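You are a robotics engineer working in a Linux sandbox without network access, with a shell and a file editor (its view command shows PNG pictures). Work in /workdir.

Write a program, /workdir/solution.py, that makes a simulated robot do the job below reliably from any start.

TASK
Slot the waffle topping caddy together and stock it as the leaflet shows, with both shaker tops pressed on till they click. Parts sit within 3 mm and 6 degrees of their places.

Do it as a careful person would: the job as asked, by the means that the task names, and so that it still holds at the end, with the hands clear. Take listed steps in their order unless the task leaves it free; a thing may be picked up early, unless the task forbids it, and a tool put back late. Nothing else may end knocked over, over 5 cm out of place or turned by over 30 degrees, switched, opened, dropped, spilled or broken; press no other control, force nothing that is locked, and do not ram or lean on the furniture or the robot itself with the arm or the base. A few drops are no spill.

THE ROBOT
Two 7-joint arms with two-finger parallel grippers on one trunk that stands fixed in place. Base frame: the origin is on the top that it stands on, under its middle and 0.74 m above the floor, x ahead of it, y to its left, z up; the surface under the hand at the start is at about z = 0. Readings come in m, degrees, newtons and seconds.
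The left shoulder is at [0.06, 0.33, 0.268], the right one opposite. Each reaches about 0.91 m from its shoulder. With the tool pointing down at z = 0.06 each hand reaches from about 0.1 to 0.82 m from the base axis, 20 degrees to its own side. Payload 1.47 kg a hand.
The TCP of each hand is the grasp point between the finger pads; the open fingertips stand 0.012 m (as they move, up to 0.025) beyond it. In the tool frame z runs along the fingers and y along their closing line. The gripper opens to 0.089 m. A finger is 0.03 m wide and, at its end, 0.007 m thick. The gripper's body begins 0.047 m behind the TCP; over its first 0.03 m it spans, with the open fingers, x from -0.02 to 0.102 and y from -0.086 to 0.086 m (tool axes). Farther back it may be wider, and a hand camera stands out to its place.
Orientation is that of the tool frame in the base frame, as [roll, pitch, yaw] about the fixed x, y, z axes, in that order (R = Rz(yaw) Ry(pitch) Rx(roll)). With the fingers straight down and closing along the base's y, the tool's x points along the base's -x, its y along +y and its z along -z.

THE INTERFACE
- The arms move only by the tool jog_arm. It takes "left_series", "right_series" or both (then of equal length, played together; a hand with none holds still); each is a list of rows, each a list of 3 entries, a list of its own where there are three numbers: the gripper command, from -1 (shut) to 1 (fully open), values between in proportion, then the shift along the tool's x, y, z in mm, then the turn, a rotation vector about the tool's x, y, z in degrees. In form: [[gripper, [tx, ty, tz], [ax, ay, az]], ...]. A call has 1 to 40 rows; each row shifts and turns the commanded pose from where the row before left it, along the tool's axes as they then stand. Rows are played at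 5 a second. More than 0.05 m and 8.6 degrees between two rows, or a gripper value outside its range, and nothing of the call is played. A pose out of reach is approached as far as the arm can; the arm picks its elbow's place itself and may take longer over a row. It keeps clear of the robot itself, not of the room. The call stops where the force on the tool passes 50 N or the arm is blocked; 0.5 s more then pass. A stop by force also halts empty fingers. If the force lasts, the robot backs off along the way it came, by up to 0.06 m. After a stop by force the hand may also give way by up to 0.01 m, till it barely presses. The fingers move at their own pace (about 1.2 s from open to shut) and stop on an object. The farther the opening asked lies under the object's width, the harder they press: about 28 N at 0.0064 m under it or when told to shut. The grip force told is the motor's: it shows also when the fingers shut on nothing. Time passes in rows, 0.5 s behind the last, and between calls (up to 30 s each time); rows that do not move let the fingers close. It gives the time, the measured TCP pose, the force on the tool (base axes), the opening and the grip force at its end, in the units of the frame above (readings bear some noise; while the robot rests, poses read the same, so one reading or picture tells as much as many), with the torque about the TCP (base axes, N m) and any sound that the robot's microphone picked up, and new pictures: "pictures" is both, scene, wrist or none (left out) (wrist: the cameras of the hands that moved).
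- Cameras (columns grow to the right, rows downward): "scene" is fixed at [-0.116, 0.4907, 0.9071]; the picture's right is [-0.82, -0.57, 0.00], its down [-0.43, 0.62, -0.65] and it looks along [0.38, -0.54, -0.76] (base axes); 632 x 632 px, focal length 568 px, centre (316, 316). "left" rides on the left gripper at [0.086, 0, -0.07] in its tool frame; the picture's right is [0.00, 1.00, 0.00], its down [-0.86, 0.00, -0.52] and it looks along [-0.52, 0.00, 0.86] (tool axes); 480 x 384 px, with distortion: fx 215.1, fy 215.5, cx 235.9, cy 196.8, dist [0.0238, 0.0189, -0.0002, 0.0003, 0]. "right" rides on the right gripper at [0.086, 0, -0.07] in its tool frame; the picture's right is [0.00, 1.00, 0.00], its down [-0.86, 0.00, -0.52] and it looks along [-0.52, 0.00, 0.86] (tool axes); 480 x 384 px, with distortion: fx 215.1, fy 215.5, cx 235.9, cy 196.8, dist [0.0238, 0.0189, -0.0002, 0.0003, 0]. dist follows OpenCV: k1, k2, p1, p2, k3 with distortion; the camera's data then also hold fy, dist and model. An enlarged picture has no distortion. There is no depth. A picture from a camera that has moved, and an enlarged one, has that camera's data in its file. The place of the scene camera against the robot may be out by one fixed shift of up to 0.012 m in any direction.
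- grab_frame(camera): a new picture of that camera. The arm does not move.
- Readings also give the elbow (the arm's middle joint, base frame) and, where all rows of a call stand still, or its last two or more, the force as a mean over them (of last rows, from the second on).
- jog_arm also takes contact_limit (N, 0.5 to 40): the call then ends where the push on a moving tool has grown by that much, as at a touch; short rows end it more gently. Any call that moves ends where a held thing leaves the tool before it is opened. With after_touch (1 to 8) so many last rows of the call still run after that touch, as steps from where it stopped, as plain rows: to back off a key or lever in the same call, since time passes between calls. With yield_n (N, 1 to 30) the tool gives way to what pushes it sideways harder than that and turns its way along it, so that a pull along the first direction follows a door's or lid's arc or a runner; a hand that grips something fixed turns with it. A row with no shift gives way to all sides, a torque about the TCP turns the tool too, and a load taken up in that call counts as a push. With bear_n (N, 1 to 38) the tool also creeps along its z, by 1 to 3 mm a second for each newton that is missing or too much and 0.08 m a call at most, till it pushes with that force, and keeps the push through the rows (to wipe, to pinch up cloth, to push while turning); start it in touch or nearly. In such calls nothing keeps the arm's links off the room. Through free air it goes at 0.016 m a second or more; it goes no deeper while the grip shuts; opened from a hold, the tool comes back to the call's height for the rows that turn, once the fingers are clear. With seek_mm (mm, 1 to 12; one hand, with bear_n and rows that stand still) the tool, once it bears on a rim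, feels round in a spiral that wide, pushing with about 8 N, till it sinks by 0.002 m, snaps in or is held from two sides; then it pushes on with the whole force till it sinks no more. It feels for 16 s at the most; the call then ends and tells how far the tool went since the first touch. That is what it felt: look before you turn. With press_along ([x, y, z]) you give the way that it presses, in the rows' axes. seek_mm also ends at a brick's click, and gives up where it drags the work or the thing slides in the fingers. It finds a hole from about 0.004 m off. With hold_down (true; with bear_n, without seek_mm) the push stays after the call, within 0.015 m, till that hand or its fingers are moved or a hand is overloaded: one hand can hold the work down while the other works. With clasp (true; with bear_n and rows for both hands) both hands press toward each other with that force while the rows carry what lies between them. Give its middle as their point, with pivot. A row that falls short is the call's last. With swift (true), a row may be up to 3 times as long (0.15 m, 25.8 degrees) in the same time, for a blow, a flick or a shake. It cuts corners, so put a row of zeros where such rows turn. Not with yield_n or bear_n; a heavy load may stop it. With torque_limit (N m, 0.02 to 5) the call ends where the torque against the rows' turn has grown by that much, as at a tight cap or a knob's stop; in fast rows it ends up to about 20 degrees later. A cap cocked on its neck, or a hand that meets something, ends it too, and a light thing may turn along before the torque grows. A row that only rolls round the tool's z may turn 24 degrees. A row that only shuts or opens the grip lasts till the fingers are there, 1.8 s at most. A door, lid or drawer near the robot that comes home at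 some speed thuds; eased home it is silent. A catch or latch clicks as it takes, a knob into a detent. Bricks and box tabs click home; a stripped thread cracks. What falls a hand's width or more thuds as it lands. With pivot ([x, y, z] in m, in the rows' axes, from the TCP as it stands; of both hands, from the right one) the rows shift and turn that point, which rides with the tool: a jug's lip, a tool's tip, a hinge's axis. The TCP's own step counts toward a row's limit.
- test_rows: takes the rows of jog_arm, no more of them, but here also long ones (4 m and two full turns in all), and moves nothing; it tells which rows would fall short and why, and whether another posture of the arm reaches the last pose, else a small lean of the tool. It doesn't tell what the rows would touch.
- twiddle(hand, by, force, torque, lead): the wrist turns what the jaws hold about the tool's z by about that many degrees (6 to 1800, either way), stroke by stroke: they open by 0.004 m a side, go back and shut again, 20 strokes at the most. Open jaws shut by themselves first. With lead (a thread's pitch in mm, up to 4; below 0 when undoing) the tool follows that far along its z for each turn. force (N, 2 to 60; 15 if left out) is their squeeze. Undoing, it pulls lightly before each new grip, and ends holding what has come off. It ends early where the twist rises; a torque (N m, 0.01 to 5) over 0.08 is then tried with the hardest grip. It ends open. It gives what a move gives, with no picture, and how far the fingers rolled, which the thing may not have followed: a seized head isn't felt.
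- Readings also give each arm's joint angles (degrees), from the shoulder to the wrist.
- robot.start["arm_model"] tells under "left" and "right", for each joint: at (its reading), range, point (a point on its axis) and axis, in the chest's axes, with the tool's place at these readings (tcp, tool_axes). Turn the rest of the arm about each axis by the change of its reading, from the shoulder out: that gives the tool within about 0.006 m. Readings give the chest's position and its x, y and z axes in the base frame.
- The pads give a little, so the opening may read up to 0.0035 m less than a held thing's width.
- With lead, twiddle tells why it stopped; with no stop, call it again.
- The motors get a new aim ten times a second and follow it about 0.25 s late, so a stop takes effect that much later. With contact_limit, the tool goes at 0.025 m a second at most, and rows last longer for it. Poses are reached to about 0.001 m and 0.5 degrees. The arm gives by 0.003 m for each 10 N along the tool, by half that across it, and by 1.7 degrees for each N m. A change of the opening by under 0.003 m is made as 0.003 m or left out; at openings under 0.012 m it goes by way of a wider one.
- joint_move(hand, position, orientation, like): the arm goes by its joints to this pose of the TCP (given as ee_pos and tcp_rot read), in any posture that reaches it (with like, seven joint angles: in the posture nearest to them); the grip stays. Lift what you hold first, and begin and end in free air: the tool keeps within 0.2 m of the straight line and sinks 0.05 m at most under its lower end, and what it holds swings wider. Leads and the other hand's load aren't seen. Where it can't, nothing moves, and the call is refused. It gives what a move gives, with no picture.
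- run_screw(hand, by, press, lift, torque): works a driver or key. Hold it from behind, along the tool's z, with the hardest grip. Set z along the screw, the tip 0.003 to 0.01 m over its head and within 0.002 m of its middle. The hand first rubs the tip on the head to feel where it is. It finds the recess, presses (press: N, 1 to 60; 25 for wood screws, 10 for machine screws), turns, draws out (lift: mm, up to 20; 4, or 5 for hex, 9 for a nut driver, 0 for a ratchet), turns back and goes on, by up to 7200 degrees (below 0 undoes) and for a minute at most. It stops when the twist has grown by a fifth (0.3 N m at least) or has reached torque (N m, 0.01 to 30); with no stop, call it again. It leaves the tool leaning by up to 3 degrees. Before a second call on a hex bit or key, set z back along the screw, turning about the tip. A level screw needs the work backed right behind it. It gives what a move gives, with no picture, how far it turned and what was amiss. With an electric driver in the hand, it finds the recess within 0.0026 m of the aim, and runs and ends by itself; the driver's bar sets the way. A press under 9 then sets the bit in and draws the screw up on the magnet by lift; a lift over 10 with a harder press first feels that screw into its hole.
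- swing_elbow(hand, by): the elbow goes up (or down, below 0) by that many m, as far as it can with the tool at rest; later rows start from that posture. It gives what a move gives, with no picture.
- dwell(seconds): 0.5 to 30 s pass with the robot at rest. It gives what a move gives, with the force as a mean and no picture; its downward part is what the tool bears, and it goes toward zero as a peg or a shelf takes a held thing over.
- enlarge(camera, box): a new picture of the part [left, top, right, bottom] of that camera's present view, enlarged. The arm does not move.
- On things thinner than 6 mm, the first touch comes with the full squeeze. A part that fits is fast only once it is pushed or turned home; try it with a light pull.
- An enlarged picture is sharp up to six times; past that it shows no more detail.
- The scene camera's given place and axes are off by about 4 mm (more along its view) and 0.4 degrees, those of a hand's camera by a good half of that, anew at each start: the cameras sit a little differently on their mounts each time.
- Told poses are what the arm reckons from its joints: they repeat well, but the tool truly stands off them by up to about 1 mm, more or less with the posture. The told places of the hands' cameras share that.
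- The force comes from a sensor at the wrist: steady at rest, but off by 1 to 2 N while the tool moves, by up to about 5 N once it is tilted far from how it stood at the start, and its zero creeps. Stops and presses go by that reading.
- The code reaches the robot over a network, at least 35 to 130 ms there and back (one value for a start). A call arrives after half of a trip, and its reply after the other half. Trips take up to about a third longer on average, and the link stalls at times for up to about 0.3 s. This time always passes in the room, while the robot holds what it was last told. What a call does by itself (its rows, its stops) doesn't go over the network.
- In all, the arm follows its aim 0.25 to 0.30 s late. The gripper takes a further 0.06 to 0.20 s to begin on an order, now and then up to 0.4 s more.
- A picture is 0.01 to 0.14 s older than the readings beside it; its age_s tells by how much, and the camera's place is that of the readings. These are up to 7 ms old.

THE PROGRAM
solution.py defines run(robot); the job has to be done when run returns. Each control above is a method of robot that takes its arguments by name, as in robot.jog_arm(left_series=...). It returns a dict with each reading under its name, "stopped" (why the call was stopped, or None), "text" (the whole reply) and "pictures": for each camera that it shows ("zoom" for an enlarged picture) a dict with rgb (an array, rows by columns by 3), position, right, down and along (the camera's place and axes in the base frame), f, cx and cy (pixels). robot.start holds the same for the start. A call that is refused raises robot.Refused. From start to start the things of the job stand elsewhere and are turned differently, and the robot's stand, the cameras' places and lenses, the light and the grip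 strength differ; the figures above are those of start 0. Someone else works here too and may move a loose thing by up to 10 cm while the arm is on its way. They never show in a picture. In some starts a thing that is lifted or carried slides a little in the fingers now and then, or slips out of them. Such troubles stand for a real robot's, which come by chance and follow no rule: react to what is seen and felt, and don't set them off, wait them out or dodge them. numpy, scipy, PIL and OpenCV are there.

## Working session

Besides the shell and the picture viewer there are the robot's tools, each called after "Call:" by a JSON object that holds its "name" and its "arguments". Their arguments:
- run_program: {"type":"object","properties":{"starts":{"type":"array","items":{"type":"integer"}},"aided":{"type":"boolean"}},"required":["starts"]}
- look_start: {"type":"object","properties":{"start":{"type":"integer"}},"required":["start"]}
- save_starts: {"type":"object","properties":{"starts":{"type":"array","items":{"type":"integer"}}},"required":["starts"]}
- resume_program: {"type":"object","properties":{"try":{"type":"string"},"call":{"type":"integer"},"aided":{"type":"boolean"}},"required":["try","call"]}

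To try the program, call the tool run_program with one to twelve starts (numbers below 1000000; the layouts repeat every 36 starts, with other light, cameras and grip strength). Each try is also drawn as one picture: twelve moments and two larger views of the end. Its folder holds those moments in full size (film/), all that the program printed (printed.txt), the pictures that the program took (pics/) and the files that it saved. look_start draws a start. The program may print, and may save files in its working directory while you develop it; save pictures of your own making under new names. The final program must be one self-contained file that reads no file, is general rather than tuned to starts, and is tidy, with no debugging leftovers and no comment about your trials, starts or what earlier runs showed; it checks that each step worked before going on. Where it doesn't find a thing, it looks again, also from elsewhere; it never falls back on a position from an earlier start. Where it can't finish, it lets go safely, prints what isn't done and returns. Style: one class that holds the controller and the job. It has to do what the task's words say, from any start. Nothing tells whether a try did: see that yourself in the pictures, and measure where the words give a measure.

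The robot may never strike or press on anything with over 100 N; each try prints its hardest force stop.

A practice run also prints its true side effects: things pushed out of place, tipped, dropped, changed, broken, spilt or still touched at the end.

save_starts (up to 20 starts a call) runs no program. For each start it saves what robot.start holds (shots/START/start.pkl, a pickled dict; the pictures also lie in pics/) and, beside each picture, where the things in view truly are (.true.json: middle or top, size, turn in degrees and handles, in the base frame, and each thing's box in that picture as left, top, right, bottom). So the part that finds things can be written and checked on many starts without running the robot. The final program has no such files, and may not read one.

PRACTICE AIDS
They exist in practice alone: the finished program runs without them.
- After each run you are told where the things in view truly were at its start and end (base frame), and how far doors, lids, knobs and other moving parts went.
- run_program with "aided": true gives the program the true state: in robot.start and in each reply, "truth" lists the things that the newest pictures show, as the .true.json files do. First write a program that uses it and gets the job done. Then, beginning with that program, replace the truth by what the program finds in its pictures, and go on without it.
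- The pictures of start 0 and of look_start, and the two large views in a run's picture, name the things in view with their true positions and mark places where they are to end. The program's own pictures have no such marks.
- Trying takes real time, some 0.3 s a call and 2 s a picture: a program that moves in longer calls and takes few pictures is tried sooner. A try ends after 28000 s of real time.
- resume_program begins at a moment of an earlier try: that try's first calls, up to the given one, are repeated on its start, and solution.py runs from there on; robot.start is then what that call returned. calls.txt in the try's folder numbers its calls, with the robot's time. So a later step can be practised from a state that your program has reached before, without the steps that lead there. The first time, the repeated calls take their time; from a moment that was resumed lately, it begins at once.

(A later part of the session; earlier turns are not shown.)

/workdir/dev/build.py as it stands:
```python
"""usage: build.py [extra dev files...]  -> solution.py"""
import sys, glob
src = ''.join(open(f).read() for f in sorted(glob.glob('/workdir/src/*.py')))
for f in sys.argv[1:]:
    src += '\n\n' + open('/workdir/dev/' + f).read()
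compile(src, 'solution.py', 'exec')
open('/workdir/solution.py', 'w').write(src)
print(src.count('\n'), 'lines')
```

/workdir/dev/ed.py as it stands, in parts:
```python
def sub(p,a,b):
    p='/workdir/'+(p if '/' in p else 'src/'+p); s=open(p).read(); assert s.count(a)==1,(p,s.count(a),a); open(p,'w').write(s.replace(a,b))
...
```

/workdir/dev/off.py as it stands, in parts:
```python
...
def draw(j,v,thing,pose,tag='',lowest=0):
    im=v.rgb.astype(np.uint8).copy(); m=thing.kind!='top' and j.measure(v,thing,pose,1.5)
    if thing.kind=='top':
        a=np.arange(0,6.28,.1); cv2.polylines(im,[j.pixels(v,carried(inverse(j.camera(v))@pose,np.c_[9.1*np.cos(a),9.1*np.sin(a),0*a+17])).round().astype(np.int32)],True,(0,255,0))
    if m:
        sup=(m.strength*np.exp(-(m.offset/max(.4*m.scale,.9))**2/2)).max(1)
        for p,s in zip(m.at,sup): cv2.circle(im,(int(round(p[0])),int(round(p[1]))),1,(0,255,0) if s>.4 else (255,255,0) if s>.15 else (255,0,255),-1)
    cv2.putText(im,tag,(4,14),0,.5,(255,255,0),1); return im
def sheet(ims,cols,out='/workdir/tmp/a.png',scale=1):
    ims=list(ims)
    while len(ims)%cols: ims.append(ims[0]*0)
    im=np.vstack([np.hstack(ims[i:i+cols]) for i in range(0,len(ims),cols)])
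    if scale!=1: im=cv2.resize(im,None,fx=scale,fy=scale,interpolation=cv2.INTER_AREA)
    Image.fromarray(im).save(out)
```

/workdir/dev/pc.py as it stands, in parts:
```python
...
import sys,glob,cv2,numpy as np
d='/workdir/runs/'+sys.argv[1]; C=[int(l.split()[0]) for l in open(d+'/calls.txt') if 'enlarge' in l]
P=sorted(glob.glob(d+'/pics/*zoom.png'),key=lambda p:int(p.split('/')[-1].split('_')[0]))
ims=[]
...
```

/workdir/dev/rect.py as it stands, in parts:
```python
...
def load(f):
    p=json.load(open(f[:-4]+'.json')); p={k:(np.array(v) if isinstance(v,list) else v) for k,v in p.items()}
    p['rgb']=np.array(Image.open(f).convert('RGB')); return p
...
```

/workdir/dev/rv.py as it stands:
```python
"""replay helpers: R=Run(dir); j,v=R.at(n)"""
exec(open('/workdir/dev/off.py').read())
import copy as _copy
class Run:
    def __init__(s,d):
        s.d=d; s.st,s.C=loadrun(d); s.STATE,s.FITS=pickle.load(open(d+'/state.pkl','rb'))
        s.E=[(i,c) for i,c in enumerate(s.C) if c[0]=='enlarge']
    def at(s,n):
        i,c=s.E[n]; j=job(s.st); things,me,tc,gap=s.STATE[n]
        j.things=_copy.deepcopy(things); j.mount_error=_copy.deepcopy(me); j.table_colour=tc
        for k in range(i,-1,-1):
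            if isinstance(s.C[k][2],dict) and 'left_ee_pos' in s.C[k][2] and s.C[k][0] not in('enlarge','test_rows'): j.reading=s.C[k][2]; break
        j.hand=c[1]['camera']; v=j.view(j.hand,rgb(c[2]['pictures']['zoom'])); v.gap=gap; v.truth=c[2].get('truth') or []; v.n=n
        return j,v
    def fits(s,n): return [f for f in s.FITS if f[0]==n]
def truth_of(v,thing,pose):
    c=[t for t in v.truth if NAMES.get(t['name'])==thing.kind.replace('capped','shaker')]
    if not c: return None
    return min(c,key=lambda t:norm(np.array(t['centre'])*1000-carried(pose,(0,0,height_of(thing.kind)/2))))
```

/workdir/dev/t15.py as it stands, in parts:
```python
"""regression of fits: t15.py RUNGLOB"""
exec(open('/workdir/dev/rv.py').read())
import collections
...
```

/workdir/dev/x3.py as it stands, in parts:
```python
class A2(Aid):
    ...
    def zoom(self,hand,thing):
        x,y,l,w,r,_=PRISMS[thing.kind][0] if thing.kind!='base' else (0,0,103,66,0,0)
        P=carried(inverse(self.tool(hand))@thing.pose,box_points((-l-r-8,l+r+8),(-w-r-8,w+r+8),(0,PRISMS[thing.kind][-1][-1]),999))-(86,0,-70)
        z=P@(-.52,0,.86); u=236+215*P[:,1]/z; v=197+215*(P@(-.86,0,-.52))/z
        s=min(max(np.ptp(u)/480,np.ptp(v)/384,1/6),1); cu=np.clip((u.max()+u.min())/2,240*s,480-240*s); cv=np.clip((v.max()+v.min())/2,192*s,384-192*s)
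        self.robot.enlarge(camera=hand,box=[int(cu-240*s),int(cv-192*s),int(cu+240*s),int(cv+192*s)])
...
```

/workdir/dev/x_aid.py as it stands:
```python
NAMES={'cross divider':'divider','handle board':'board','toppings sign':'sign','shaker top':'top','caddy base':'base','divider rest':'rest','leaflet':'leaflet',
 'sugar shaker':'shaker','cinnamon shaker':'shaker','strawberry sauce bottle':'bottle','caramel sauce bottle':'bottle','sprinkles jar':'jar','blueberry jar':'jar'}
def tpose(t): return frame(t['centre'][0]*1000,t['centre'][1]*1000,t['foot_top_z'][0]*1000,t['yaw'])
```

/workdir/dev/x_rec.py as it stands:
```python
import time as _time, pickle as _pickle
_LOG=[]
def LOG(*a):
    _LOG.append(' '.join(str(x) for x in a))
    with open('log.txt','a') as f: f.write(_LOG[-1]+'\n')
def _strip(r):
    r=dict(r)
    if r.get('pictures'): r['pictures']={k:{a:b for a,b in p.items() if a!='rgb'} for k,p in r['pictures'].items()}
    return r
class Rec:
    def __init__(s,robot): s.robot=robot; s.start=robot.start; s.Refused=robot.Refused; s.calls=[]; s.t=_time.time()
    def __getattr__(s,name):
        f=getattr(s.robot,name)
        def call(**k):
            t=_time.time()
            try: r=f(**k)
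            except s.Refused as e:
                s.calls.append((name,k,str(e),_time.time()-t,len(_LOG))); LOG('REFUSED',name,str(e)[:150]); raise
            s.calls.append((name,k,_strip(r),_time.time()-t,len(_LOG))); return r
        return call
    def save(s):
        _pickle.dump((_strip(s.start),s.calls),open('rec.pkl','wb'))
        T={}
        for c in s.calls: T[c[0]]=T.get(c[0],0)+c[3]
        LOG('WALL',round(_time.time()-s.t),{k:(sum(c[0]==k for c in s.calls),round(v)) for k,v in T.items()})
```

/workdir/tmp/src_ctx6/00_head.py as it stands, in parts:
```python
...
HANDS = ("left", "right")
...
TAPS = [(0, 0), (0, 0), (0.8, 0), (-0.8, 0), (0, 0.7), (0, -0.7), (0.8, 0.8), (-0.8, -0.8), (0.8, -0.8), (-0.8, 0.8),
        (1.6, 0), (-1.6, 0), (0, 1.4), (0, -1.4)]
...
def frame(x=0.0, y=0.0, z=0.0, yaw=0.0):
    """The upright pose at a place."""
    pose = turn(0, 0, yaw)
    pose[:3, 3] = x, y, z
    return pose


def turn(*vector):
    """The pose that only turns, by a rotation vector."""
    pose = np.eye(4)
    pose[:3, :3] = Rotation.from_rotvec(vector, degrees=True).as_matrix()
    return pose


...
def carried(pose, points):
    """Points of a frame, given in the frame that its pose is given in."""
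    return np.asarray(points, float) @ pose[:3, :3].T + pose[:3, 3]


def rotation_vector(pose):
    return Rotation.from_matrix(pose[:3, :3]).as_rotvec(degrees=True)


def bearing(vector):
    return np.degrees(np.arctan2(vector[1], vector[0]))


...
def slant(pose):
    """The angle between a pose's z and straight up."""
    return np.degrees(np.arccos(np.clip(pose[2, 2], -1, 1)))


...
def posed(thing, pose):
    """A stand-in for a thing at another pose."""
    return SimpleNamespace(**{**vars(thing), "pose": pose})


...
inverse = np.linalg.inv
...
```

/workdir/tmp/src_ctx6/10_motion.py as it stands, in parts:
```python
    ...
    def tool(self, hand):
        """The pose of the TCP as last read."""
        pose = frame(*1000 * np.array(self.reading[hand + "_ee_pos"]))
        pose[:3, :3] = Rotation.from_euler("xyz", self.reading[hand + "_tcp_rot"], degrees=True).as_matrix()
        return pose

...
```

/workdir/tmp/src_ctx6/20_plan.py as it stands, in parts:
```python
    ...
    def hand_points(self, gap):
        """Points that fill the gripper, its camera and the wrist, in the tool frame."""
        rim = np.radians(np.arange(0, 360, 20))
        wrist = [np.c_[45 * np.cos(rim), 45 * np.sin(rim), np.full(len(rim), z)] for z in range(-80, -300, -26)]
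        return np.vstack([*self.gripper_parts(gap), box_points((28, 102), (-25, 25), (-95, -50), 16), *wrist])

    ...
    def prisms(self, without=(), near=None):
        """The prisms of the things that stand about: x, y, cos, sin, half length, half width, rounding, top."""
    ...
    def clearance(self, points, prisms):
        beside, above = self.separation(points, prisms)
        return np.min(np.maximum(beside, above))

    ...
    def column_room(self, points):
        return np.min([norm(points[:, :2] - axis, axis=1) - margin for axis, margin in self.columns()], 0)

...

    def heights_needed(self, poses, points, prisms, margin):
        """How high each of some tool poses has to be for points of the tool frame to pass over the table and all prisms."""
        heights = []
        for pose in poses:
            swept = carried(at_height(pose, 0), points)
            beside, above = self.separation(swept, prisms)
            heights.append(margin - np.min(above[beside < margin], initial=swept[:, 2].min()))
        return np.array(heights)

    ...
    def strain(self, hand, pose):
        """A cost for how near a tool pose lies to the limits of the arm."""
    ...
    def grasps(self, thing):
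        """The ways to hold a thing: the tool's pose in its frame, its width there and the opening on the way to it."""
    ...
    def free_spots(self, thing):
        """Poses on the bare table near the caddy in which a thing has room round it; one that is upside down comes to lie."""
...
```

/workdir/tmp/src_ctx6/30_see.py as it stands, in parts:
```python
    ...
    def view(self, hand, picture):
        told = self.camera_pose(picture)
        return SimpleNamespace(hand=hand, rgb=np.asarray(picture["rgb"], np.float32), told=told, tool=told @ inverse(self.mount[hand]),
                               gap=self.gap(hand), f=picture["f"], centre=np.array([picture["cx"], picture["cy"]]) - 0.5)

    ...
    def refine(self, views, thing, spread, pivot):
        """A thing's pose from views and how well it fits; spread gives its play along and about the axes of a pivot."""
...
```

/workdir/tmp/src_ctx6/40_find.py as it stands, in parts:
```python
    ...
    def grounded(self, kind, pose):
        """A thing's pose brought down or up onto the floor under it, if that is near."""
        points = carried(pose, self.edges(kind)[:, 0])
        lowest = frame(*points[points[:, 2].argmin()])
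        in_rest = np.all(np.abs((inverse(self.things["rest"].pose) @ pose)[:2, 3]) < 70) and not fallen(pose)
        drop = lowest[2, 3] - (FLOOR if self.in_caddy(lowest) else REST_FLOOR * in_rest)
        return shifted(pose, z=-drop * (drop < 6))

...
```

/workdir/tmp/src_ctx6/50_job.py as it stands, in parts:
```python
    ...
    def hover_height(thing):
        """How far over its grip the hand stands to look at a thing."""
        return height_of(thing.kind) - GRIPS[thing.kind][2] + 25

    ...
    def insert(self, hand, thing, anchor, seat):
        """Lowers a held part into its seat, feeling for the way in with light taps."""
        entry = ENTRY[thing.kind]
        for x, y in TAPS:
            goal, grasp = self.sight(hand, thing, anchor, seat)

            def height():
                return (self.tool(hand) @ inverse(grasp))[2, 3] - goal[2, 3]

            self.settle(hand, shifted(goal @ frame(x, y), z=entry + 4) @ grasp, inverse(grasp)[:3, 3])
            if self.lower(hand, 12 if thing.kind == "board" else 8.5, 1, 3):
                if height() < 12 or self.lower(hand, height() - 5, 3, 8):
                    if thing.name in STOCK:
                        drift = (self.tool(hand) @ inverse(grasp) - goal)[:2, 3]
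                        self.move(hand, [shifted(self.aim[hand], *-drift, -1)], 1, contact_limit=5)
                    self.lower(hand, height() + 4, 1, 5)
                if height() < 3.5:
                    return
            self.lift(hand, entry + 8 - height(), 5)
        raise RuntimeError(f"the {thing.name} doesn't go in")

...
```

View /workdir/tmp/pc.png

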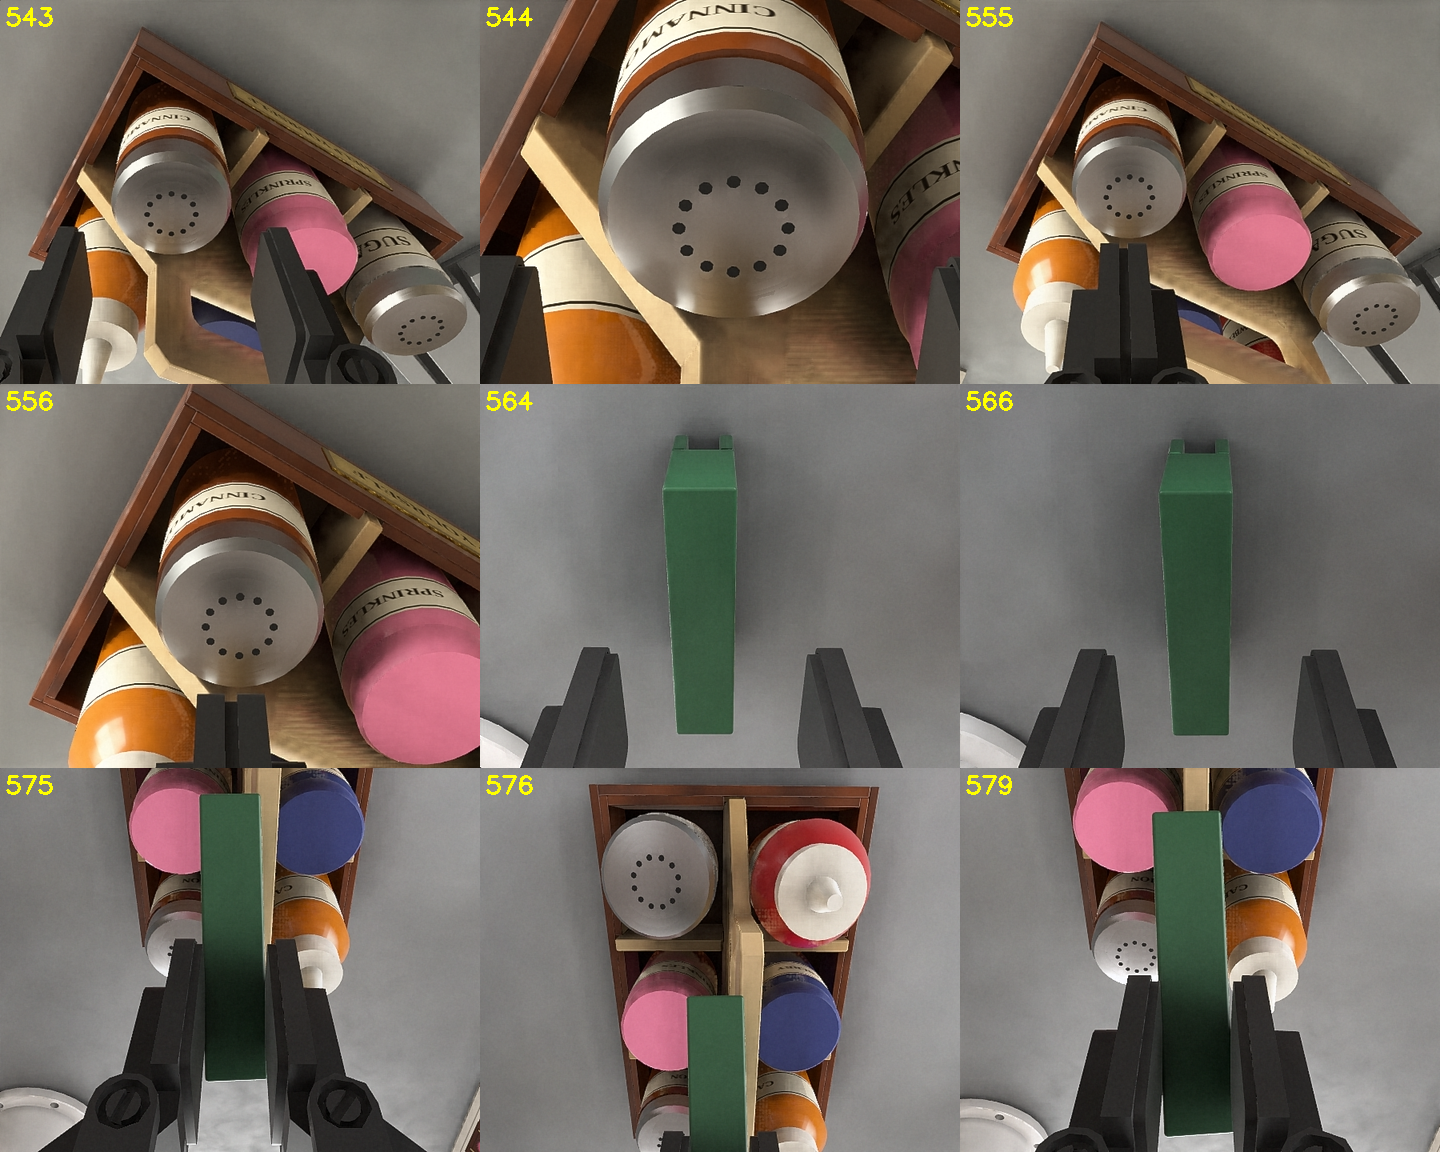

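```bash
cd /workdir && cat > /tmp/probe.py <<'E'
def run(robot):
    def show(tag,r):
        print(tag,r['right_ee_pos'],r['right_tcp_rot'],r['right_finger_gap'],r['right_contact_force'],r.get('right_elbow'),r.get('stopped'))
        T=robot.grab_frame(camera='scene').get('truth') or []
        T+=robot.grab_frame(camera='right').get('truth') or []
        print('  ',{t['name']:(t['centre'],t['yaw'],t['tilt']) for t in T if t['name'] in('caddy base','toppings sign','handle board')})
    show('at',robot.start); print([l for l in robot.start['text'].split('\n') if l.startswith('heard')])
E
cp /tmp/probe.py solution.py
```

```text
(no output)
```

Call:
{"name": "resume_program", "arguments": {"try": "027_start83", "call": 571, "aided": true}}

```text
start 83: the program ran to its end; ended at 837 s after 2 calls; force stops 0; side effects: tc sign is still touched; picture: runs/028_start83/film.png
truly, at the start (base frame, m): cross divider middle [0.205, 0.307, 0.028], turned -109.0 degrees; cross divider middle [0.256, 0.289, 0.028], turned -109.0 degrees; handle board middle [0.308, 0.271, 0.072], turned -109.0 degrees; toppings sign middle [0.078, 0.152, 0.022], turned 140.0 degrees; sugar shaker middle [0.327, -0.101, 0.043], turned -104.0 degrees; cinnamon shaker middle [0.127, -0.057, 0.043], turned -48.0 degrees; strawberry sauce bottle middle [0.451, -0.277, 0.065], turned 125.0 degrees; caramel sauce bottle middle [0.463, 0.044, 0.065], turned -17.0 degrees; sprinkles jar middle [0.324, -0.245, 0.044], turned -179.0 degrees; blueberry jar middle [0.289, -0.326, 0.044], turned -131.0 degrees; shaker top middle [-0.01, -0.154, 0.009], turned 121.0 degrees; shaker top middle [0.388, -0.026, 0.009], turned 11.0 degrees; leaflet middle [0.602, -0.23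, 0.133], turned -89.0 degrees; caddy base middle [0.266, 0.047, 0.024], turned -89.0 degrees; divider rest middle [0.256, 0.289, 0.011], turned -109.0 degrees
truly, at the end (base frame, m): cross divider middle [0.282, 0.014, 0.031], turned 174.0 degrees; handle board middle [0.28, 0.042, 0.1], turned 84.0 degrees; toppings sign middle [0.078, 0.151, 0.035], turned 141.0 degrees; sugar shaker middle [0.259, 0.115, 0.051], turned 145.0 degrees; cinnamon shaker middle [0.247, -0.016, 0.051], turned 141.0 degrees; caramel sauce bottle middle [0.311, -0.021, 0.073], turned -130.0 degrees; shaker top middle [0.183, -0.036, 0.009], turned 129.0 degrees; shaker top middle [0.342, -0.139, 0.009], turned 16.0 degrees; divider rest middle [0.256, 0.289, 0.011], turned -109.0 degrees; caddy base middle [0.285, 0.047, 0.024], turned -96.0 degrees
at [0.0776, 0.1513, 0.0594] [-179.9, 0.0, -39.3] 0.0175 [-0.4, 0.4, -0.4] [0.0859, -0.1939, 0.532] None
   {'handle board': ([0.28, 0.042, 0.1], 84.0, 6), 'toppings sign': ([0.078, 0.151, 0.035], 141.0, 0), 'caddy base': ([0.285, 0.047, 0.024], -96.0, 0)}
[]
```

```bash
cd /workdir && python dev/build.py x_rec.py x_aid.py x5.py
```

```text
1754 lines
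```

Call:
{"name": "run_program", "arguments": {"starts": [83], "aided": true}}

```text
start 83: the program ran to its end; ended at 872 s after 593 calls; force stops 0; side effects: none; picture: runs/029_start83/film.png
truly, at the start (base frame, m): cross divider middle [0.205, 0.307, 0.028], turned -109.0 degrees; cross divider middle [0.256, 0.289, 0.028], turned -109.0 degrees; handle board middle [0.308, 0.271, 0.072], turned -109.0 degrees; toppings sign middle [0.078, 0.152, 0.022], turned 140.0 degrees; sugar shaker middle [0.327, -0.101, 0.043], turned -104.0 degrees; cinnamon shaker middle [0.127, -0.057, 0.043], turned -48.0 degrees; strawberry sauce bottle middle [0.451, -0.277, 0.065], turned 125.0 degrees; caramel sauce bottle middle [0.463, 0.044, 0.065], turned -17.0 degrees; sprinkles jar middle [0.324, -0.245, 0.044], turned -179.0 degrees; blueberry jar middle [0.289, -0.326, 0.044], turned -131.0 degrees; shaker top middle [-0.01, -0.154, 0.009], turned 121.0 degrees; shaker top middle [0.388, -0.026, 0.009], turned 11.0 degrees; leaflet middle [0.602, -0.23, 0.133], turned -89.0 degrees; caddy base middle [0.266, 0.047, 0.024], turned -89.0 degrees; divider rest middle [0.256, 0.289, 0.011], turned -109.0 degrees
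truly, at the end (base frame, m): cross divider middle [0.267, 0.08, 0.031], turned 0.0 degrees; cross divider middle [0.267, 0.014, 0.031], turned -180.0 degrees; handle board middle [0.267, 0.046, 0.075], turned 90.0 degrees; toppings sign middle [0.267, 0.047, 0.15], turned -90.0 degrees; sugar shaker middle [0.235, 0.112, 0.051], turned 151.0 degrees; cinnamon shaker middle [0.236, -0.019, 0.051], turned 147.0 degrees; strawberry sauce bottle middle [0.297, 0.113, 0.073], turned -10.0 degrees; caramel sauce bottle middle [0.298, -0.017, 0.073], turned -123.0 degrees; sprinkles jar middle [0.235, 0.047, 0.052], turned -33.0 degrees; blueberry jar middle [0.298, 0.047, 0.052], turned -26.0 degrees; shaker top middle [0.236, -0.019, 0.092], turned 97.0 degrees; shaker top middle [0.235, 0.112, 0.092], turned 132.0 degrees
```

```bash
cd /workdir && python dev/sm.py 029 && tail -32 runs/029_start83/log.txt | cut -c1-220
```

```text
== 029_start83 done 14 taps 1 864 s ['1185']
   cros -0.5,0.0 z8 | cros 0.5,-0.0 z8 | hand 1.0,-0.0 z8 | topp 0.0,0.0 z128 | suga 0.0,-0.7 z8 | cinn 1.0,0.3 z8 | stra -1.0,-1.3 z8 | cara -1.0,-0.3 z8 | spri -0.0,-0.7 z8 | blue 0.0,-0.3 z8 | shak 1.0,0.3 z83 | shak 0.0,-0.7 z83
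787  #138 l held second shaker top q1.00 d [-0.5, -0.1, -0.6] [0.0, -0.5, -0.0] err [-0.5, -0.1, 0.9]
787  #139 l see base q0.72 d [0.3, 0.7, 0.0] [0.0, 0.0, -0.3] err [-0.0, -0.5, 0.0] 0.0
787  #140 l see cinnamon shaker q0.63 d [0.1, -0.5, 0.0] [0.0, 0.0, 0.0] err [0.0, 0.1, -0.0]
796   lower 8.5 3 free foot 89.8
799   lower 10.8 5 STOP after 5.3 foot 84.3
799   MISS second shaker top [-0.0, 0.2, 1.3] [-0.0, 0.2, 0.2]
802  #141 l see base q0.70 d [-0.0, -0.0, 0.0] [0.0, 0.0, -0.0] err [-0.0, -0.5, 0.0] 0.0
802  #142 l see second shaker top q1.00 d [-0.7, -0.6, 0.0] [0.0, 0.0, 0.0] err [-0.5, 0.2, 1.5]
807   lower 16 4 STOP after 8.4 z 125.9
809   move {'bear_n': 10} [] [-1.6, 1.9, 10.6] 125.6 
810   move {'bear_n': 16} [] [-2.1, 3.5, 16.6] 125.6 
812   move {'bear_n': 22} [] [-2.4, 4.6, 21.8] 125.6 
813   move {'bear_n': 28} ['heard: snap'] [-3.8, 5.5, 28.8] 124.9 
816 DONE second shaker top
816  #143 l see base q0.70 d [0.2, -0.2, 0.0] [0.0, 0.0, 0.0] err [0.3, -0.5, 0.0] 0.0
816  #144 l see cinnamon shaker q1.00 d [-0.1, 0.5, 0.0] [0.0, 0.0, 0.0] err [0.2, -0.0, 0.0]
816 DONE cinnamon shaker
833 CHOOSE sign ('right', 4.7, 0, 'grasp', 0, [267.0, 46.0]) [74.0, 150.0]
833  #145 r see sign q0.74 d [1.4, 2.7, 0.0] [0.0, 0.0, 0.2] err [-0.1, 1.0, -0.0] 0.5
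835  #146 r see sign q0.76 d [-0.1, 0.0, 0.0] [0.0, 0.0, 0.0] err [-0.2, 1.0, -0.0] 0.5
842   LOW True [12, 12, 12, 12, 12, 12, 12, 12, 12, 27, 59, 91, 112, 122, 154, 154, 154, 154, 168]
850  #147 r held sign q0.52 d [0.1, 0.1, -3.4] [-0.0, 0.2, -0.0] err [-0.9, 0.3, -0.5] 0.3
850  #148 r see base q0.77 d [0.0, -0.2, 0.0] [0.0, 0.0, 0.4] err [-0.6, -0.2, -0.0] 0.4
850  #149 r see board q0.79 d [-0.0, -0.2, 0.0] [-0.1, 0.0, -0.1] err [0.4, -0.2, 0.0] 0.3
857   lower 8.5 3 free foot 137.7
861   lower 13.7 5 STOP after 9.8 foot 127.9
861   MISS sign [0.7, -0.4, -0.1] [0.3, -0.0, 0.1]
864  #150 r see base q0.76 d [-0.4, 0.2, 0.0] [0.0, 0.0, -0.0] err [-0.3, -0.0, -0.0] 0.4
864  #151 r see sign q0.76 d [0.9, -0.4, 0.0] [0.0, 0.0, -0.2] err [0.7, 0.4, 0.0] 0.1
864 DONE sign
END [{'name': 'cross divider', 'centre': [0.267, 0.08, 0.031], 'size': [0.124, 0.006, 0.046], 'yaw': 0.0, 'tilt': 0, 'foot_top_z': [0.008, 0.054]}, {'name': 'cross divider', 'centre': [0.267, 0.014, 0.031], 'size': [0.12
WALL 1185 {'jog_arm': (272, 822), 'joint_move': (71, 211), 'enlarge': (153, 76), 'test_rows': (85, 21), 'dwell': (12, 24)}
```

```bash
cd /workdir && cat > dev/t17.py <<'E'
exec(open('/workdir/dev/rv.py').read())
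import json
R=Run('/workdir/runs/029_start83'); j,v0=R.at(147); th=j.things['sign']; g=inverse(v0.tool)@th.pose
d='/workdir/runs/027_start83'; C=[int(l.split()[0]) for l in open(d+'/calls.txt') if 'enlarge' in l]
P=sorted(glob.glob(d+'/pics/*zoom.png'),key=lambda p:int(p.split('/')[-1].split('_')[0])); ims=[]
for c in (575,579,591,602,612):
    f=P[C.index(c)]; p=json.load(open(f[:-3]+'json')); p['rgb']=np.array(Image.open(f).convert('RGB')); v=j.view('right',p); v.gap=17
    th.pose=v.tool@g; best=(0,)
    for dz in (0,-6,-12,-18):
        for pitch in (-20,-10,0,10,20):
            t=posed(th,th.pose@frame(z=dz+22)@turn(0,pitch,0)@frame(z=-22)); pose,q=j.refine([v],t,(6,1,6,0,6,.5),t.pose@frame(z=22))
            if q>best[0]: best=(q,pose)
    e=inverse(th.pose)@best[1]; print(c,round(best[0],2),e[:3,3],rotation_vector(e),v.tool[:3,3]); ims.append(draw(j,v,th,best[1],str(c)))
sheet(ims,3)
E
python dev/t17.py
```

```text
575 0.8 [ -8.95   1.1  -22.91] [ 0.04 24.81  0.22] [267.71  44.97 215.39]
579 0.72 [ -6.54   1.48 -22.4 ] [ 0.07 21.84  0.4 ] [273.07  49.71 234.3 ]
591 0.83 [ -3.3    0.11 -13.35] [ 0.   22.9   0.01] [273.82  49.67 234.63]
602 0.88 [ -3.32   0.09 -13.29] [ 0.01 22.98  0.04] [272.84  48.33 236.47]
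612 0.85 [ -3.44   0.08 -13.07] [ 0.01 23.21  0.07] [273.79  47.86 236.41]
```

View /workdir/tmp/a.png

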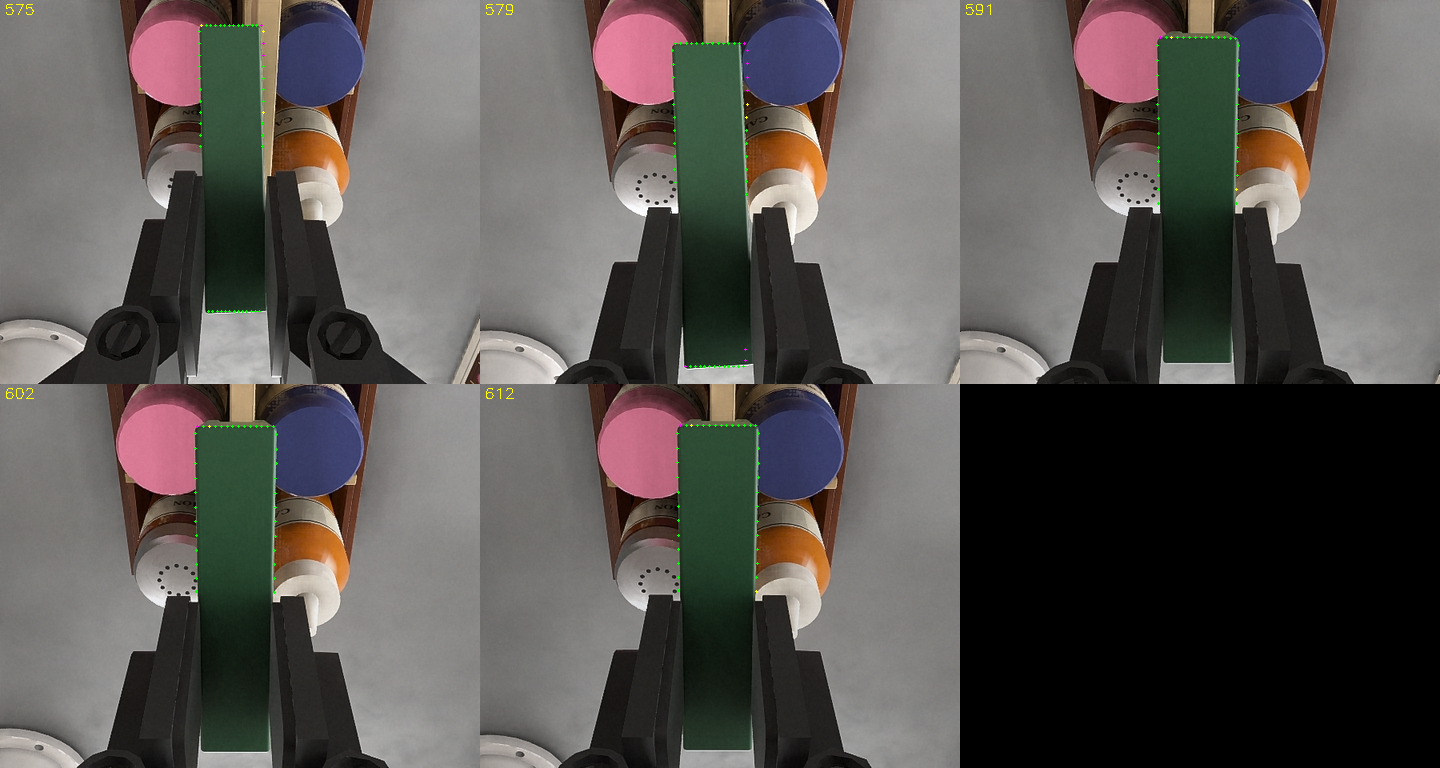

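```bash
cd /workdir && python - <<'E'
import sys; sys.path.insert(0,'dev')
from ed import *
sub('20_plan.py','''    def heights_needed(self, poses, points, prisms, margin):
        """How high each of some tool poses has to be for points of the tool frame to pass over the table and all prisms."""''','''    def heights_needed(self, poses, points, prisms, margin):
        """How high each of some tool poses has to be for points of the tool frame to clear the table by a margin and all prisms by two."""''')
sub('20_plan.py','heights.append(margin - np.min(above[beside < margin], initial=swept[:, 2].min()))','heights.append(margin - np.min(above[beside < margin] - margin, initial=swept[:, 2].min()))')
sub('50_job.py','for x, y in TAPS:','for x, y in TAPS[:6 * len(thing.tried)]:')
E
grep -n -E "DROPPED|SEARCH|EXAMINE|FREE|CHOOSE|TROUBLE" runs/026_start76/log.txt | head -20 | cut -c1-200
cat > dev/t18.py <<'E'
exec(open('/workdir/dev/rv.py').read())
R=Run('/workdir/runs/026_start76'); EX,bt=pickle.load(open(R.d+'/ex.pkl','rb'))
N,name,G,s,p=EX[0]; j,v=R.at(N[-1]); j.bare_table=bt; th=j.things[name]; th.pose=j.grounded(th.kind,p); th.lost=False
print(name,th.pose,s); S=j.free_spots(th); print(len(S),[np.round(s[:2,3]).tolist() for s in S[:8]])
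pr=j.prisms((name,))
for i,(g,w,o) in enumerate(j.grasps(th)):
    oh=j.hand_points(o); oh=np.vstack([oh,oh-(0,0,j.hover_height(th))]); sh=j.hand_points(w+5)
    for spin in (0,180):
        pick=th.pose@frame(yaw=spin)@g
        if slant(pick)>125:
            P=carried(pick,oh); print(i,spin,'slant',slant(pick),'clear',j.clearance(P,pr),'z',P[:,2].min(),[j.strain(h,pick) for h in HANDS])
            for s in S[:48:4]:
                Q=carried(s@g,sh); print('   ',np.round(s[:2,3]),round(bearing(s[:,0])),round(j.clearance(Q,pr)),round(Q[:,2].min(),1),round(j.column_room(Q).min()),[round(j.strain(h,s@g),1) for h in HANDS])
print({n:np.round(t.pose[:2,3]).tolist() for n,t in j.things.items()})
sheet([draw(j,R.at(n)[1],th,th.pose) for n in N],3)
E
python dev/t18.py
```

```text
18:202 CHOOSE first divider ('left', 4.7, 0, 'grasp', 0, [302.0, 57.0]) [335.0, 311.0]
22:PRINT Trying again, as DROPPED first divider tip=True.
23:219 TROUBLE RuntimeError: DROPPED first divider tip=True
24:222 SEARCH first divider
25:248 EXAMINE first divider [54, 55, 56, 57, 58] 3 0.46 slant 90 [316.0, 223.0, 3.0] err [-0.1, 0.3, 0.1] -0.1 TILT 90
30:259 FREE first divider
31:259 CHOOSE first divider None [298.0, 208.0]
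33:259 TROUBLE RuntimeError: the first divider couldn't be brought to its place in one go
34:260 FREE first divider
35:260 CHOOSE first divider None [298.0, 208.0]
37:260 TROUBLE RuntimeError: the first divider couldn't be brought to its place in one go
38:261 FREE first divider
39:261 CHOOSE first divider None [298.0, 208.0]
41:261 TROUBLE RuntimeError: the first divider couldn't be brought to its place in one go
42:262 FREE first divider
43:262 CHOOSE first divider None [298.0, 208.0]
45:262 TROUBLE RuntimeError: the first divider couldn't be brought to its place in one go
46:264 FREE first divider
47:264 CHOOSE first divider None [298.0, 208.0]
49:264 TROUBLE RuntimeError: the first divider couldn't be brought to its place in one go
first divider [[  0.65  -0.     0.76 298.35]
 [ -0.76  -0.     0.65 207.85]
 [  0.    -1.    -0.     3.  ]
 [  0.     0.     0.     1.  ]] 0.46417226872850087
48 [[310.0, 180.0], [470.0, 160.0], [590.0, 160.0], [490.0, 0.0], [490.0, 160.0], [610.0, 200.0], [510.0, 0.0], [610.0, 340.0]]
6 0 slant 172.99999999999991 clear -10.04327780347225 z 1.1473813825004306 [np.float64(0.47370050157529986), np.float64(0.7171564867865158)]
    [310. 180.] 0 -4 7.6 207 [np.float64(0.6), inf]
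    [490. 160.] 30 -58 7.6 378 [inf, np.float64(3.6)]
    [610. 220.] 60 127 7.6 478 [inf, inf]
    [590. 220.] 90 105 7.6 450 [inf, inf]
    [590. 120.] 120 86 7.6 435 [inf, inf]
    [590. 140.] 150 44 7.6 392 [np.float64(2.1), inf]
    [310. 180.] 180 -4 7.6 79 [np.float64(0.4), inf]
    [490. 160.] -150 -10 7.6 137 [np.float64(0.5), inf]
    [610. 220.] -120 -7 7.6 166 [inf, inf]
    [590. 220.] -90 4 7.6 164 [inf, np.float64(0.8)]
    [590. 120.] -60 -16 7.6 274 [np.float64(0.7), inf]
    [590. 140.] -30 -8 7.6 342 [np.float64(0.9), inf]
7 0 slant 172.99999999999991 clear -10.043277803472293 z 1.147381382500427 [np.float64(0.3992070827596446), np.float64(1.863610345045611)]
    [310. 180.] 0 -4 7.6 152 [np.float64(0.6), inf]
    [490. 160.] 30 -62 7.6 341 [np.float64(7.4), np.float64(0.8)]
    [610. 220.] 60 94 7.6 461 [inf, inf]
    [590. 220.] 90 101 7.6 459 [inf, inf]
    [590. 120.] 120 86 7.6 486 [inf, inf]
    [590. 140.] 150 94 7.6 455 [np.float64(9.2), inf]
    [310. 180.] 180 -13 7.6 140 [np.float64(0.5), inf]
    [490. 160.] -150 -10 7.6 202 [np.float64(0.6), inf]
    [610. 220.] -120 -4 7.6 200 [inf, inf]
    [590. 220.] -90 -6 7.6 144 [inf, np.float64(2.4)]
    [590. 120.] -60 -17 7.6 242 [np.float64(0.7), inf]
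    [590. 140.] -30 -19 7.6 313 [np.float64(0.7), inf]
{'post': [0.0, 0.0], 'left arm': [60.0, 330.0], 'right arm': [60.0, -330.0], 'leaflet': [625.0, -264.0], 'base': [301.0, 24.0], 'board': [441.0, 341.0], 'first divider': [298.0, 208.0], 'second divider': [388.0, 326.0], 'blueberry jar': [491.0, 70.0], 'strawberry bottle': [376.0, -248.0], 'caramel bottle': [367.0, -350.0], 'sprinkles jar': [278.0, -268.0], 'cinnamon shaker': [181.0, -182.0], 'sign': [185.0, 214.0], 'sugar shaker': [378.0, -165.0], 'first shaker top': [260.0, -169.0], 'second shaker top': [458.0, 236.0], 'rest': [388.0, 326.0]}
```

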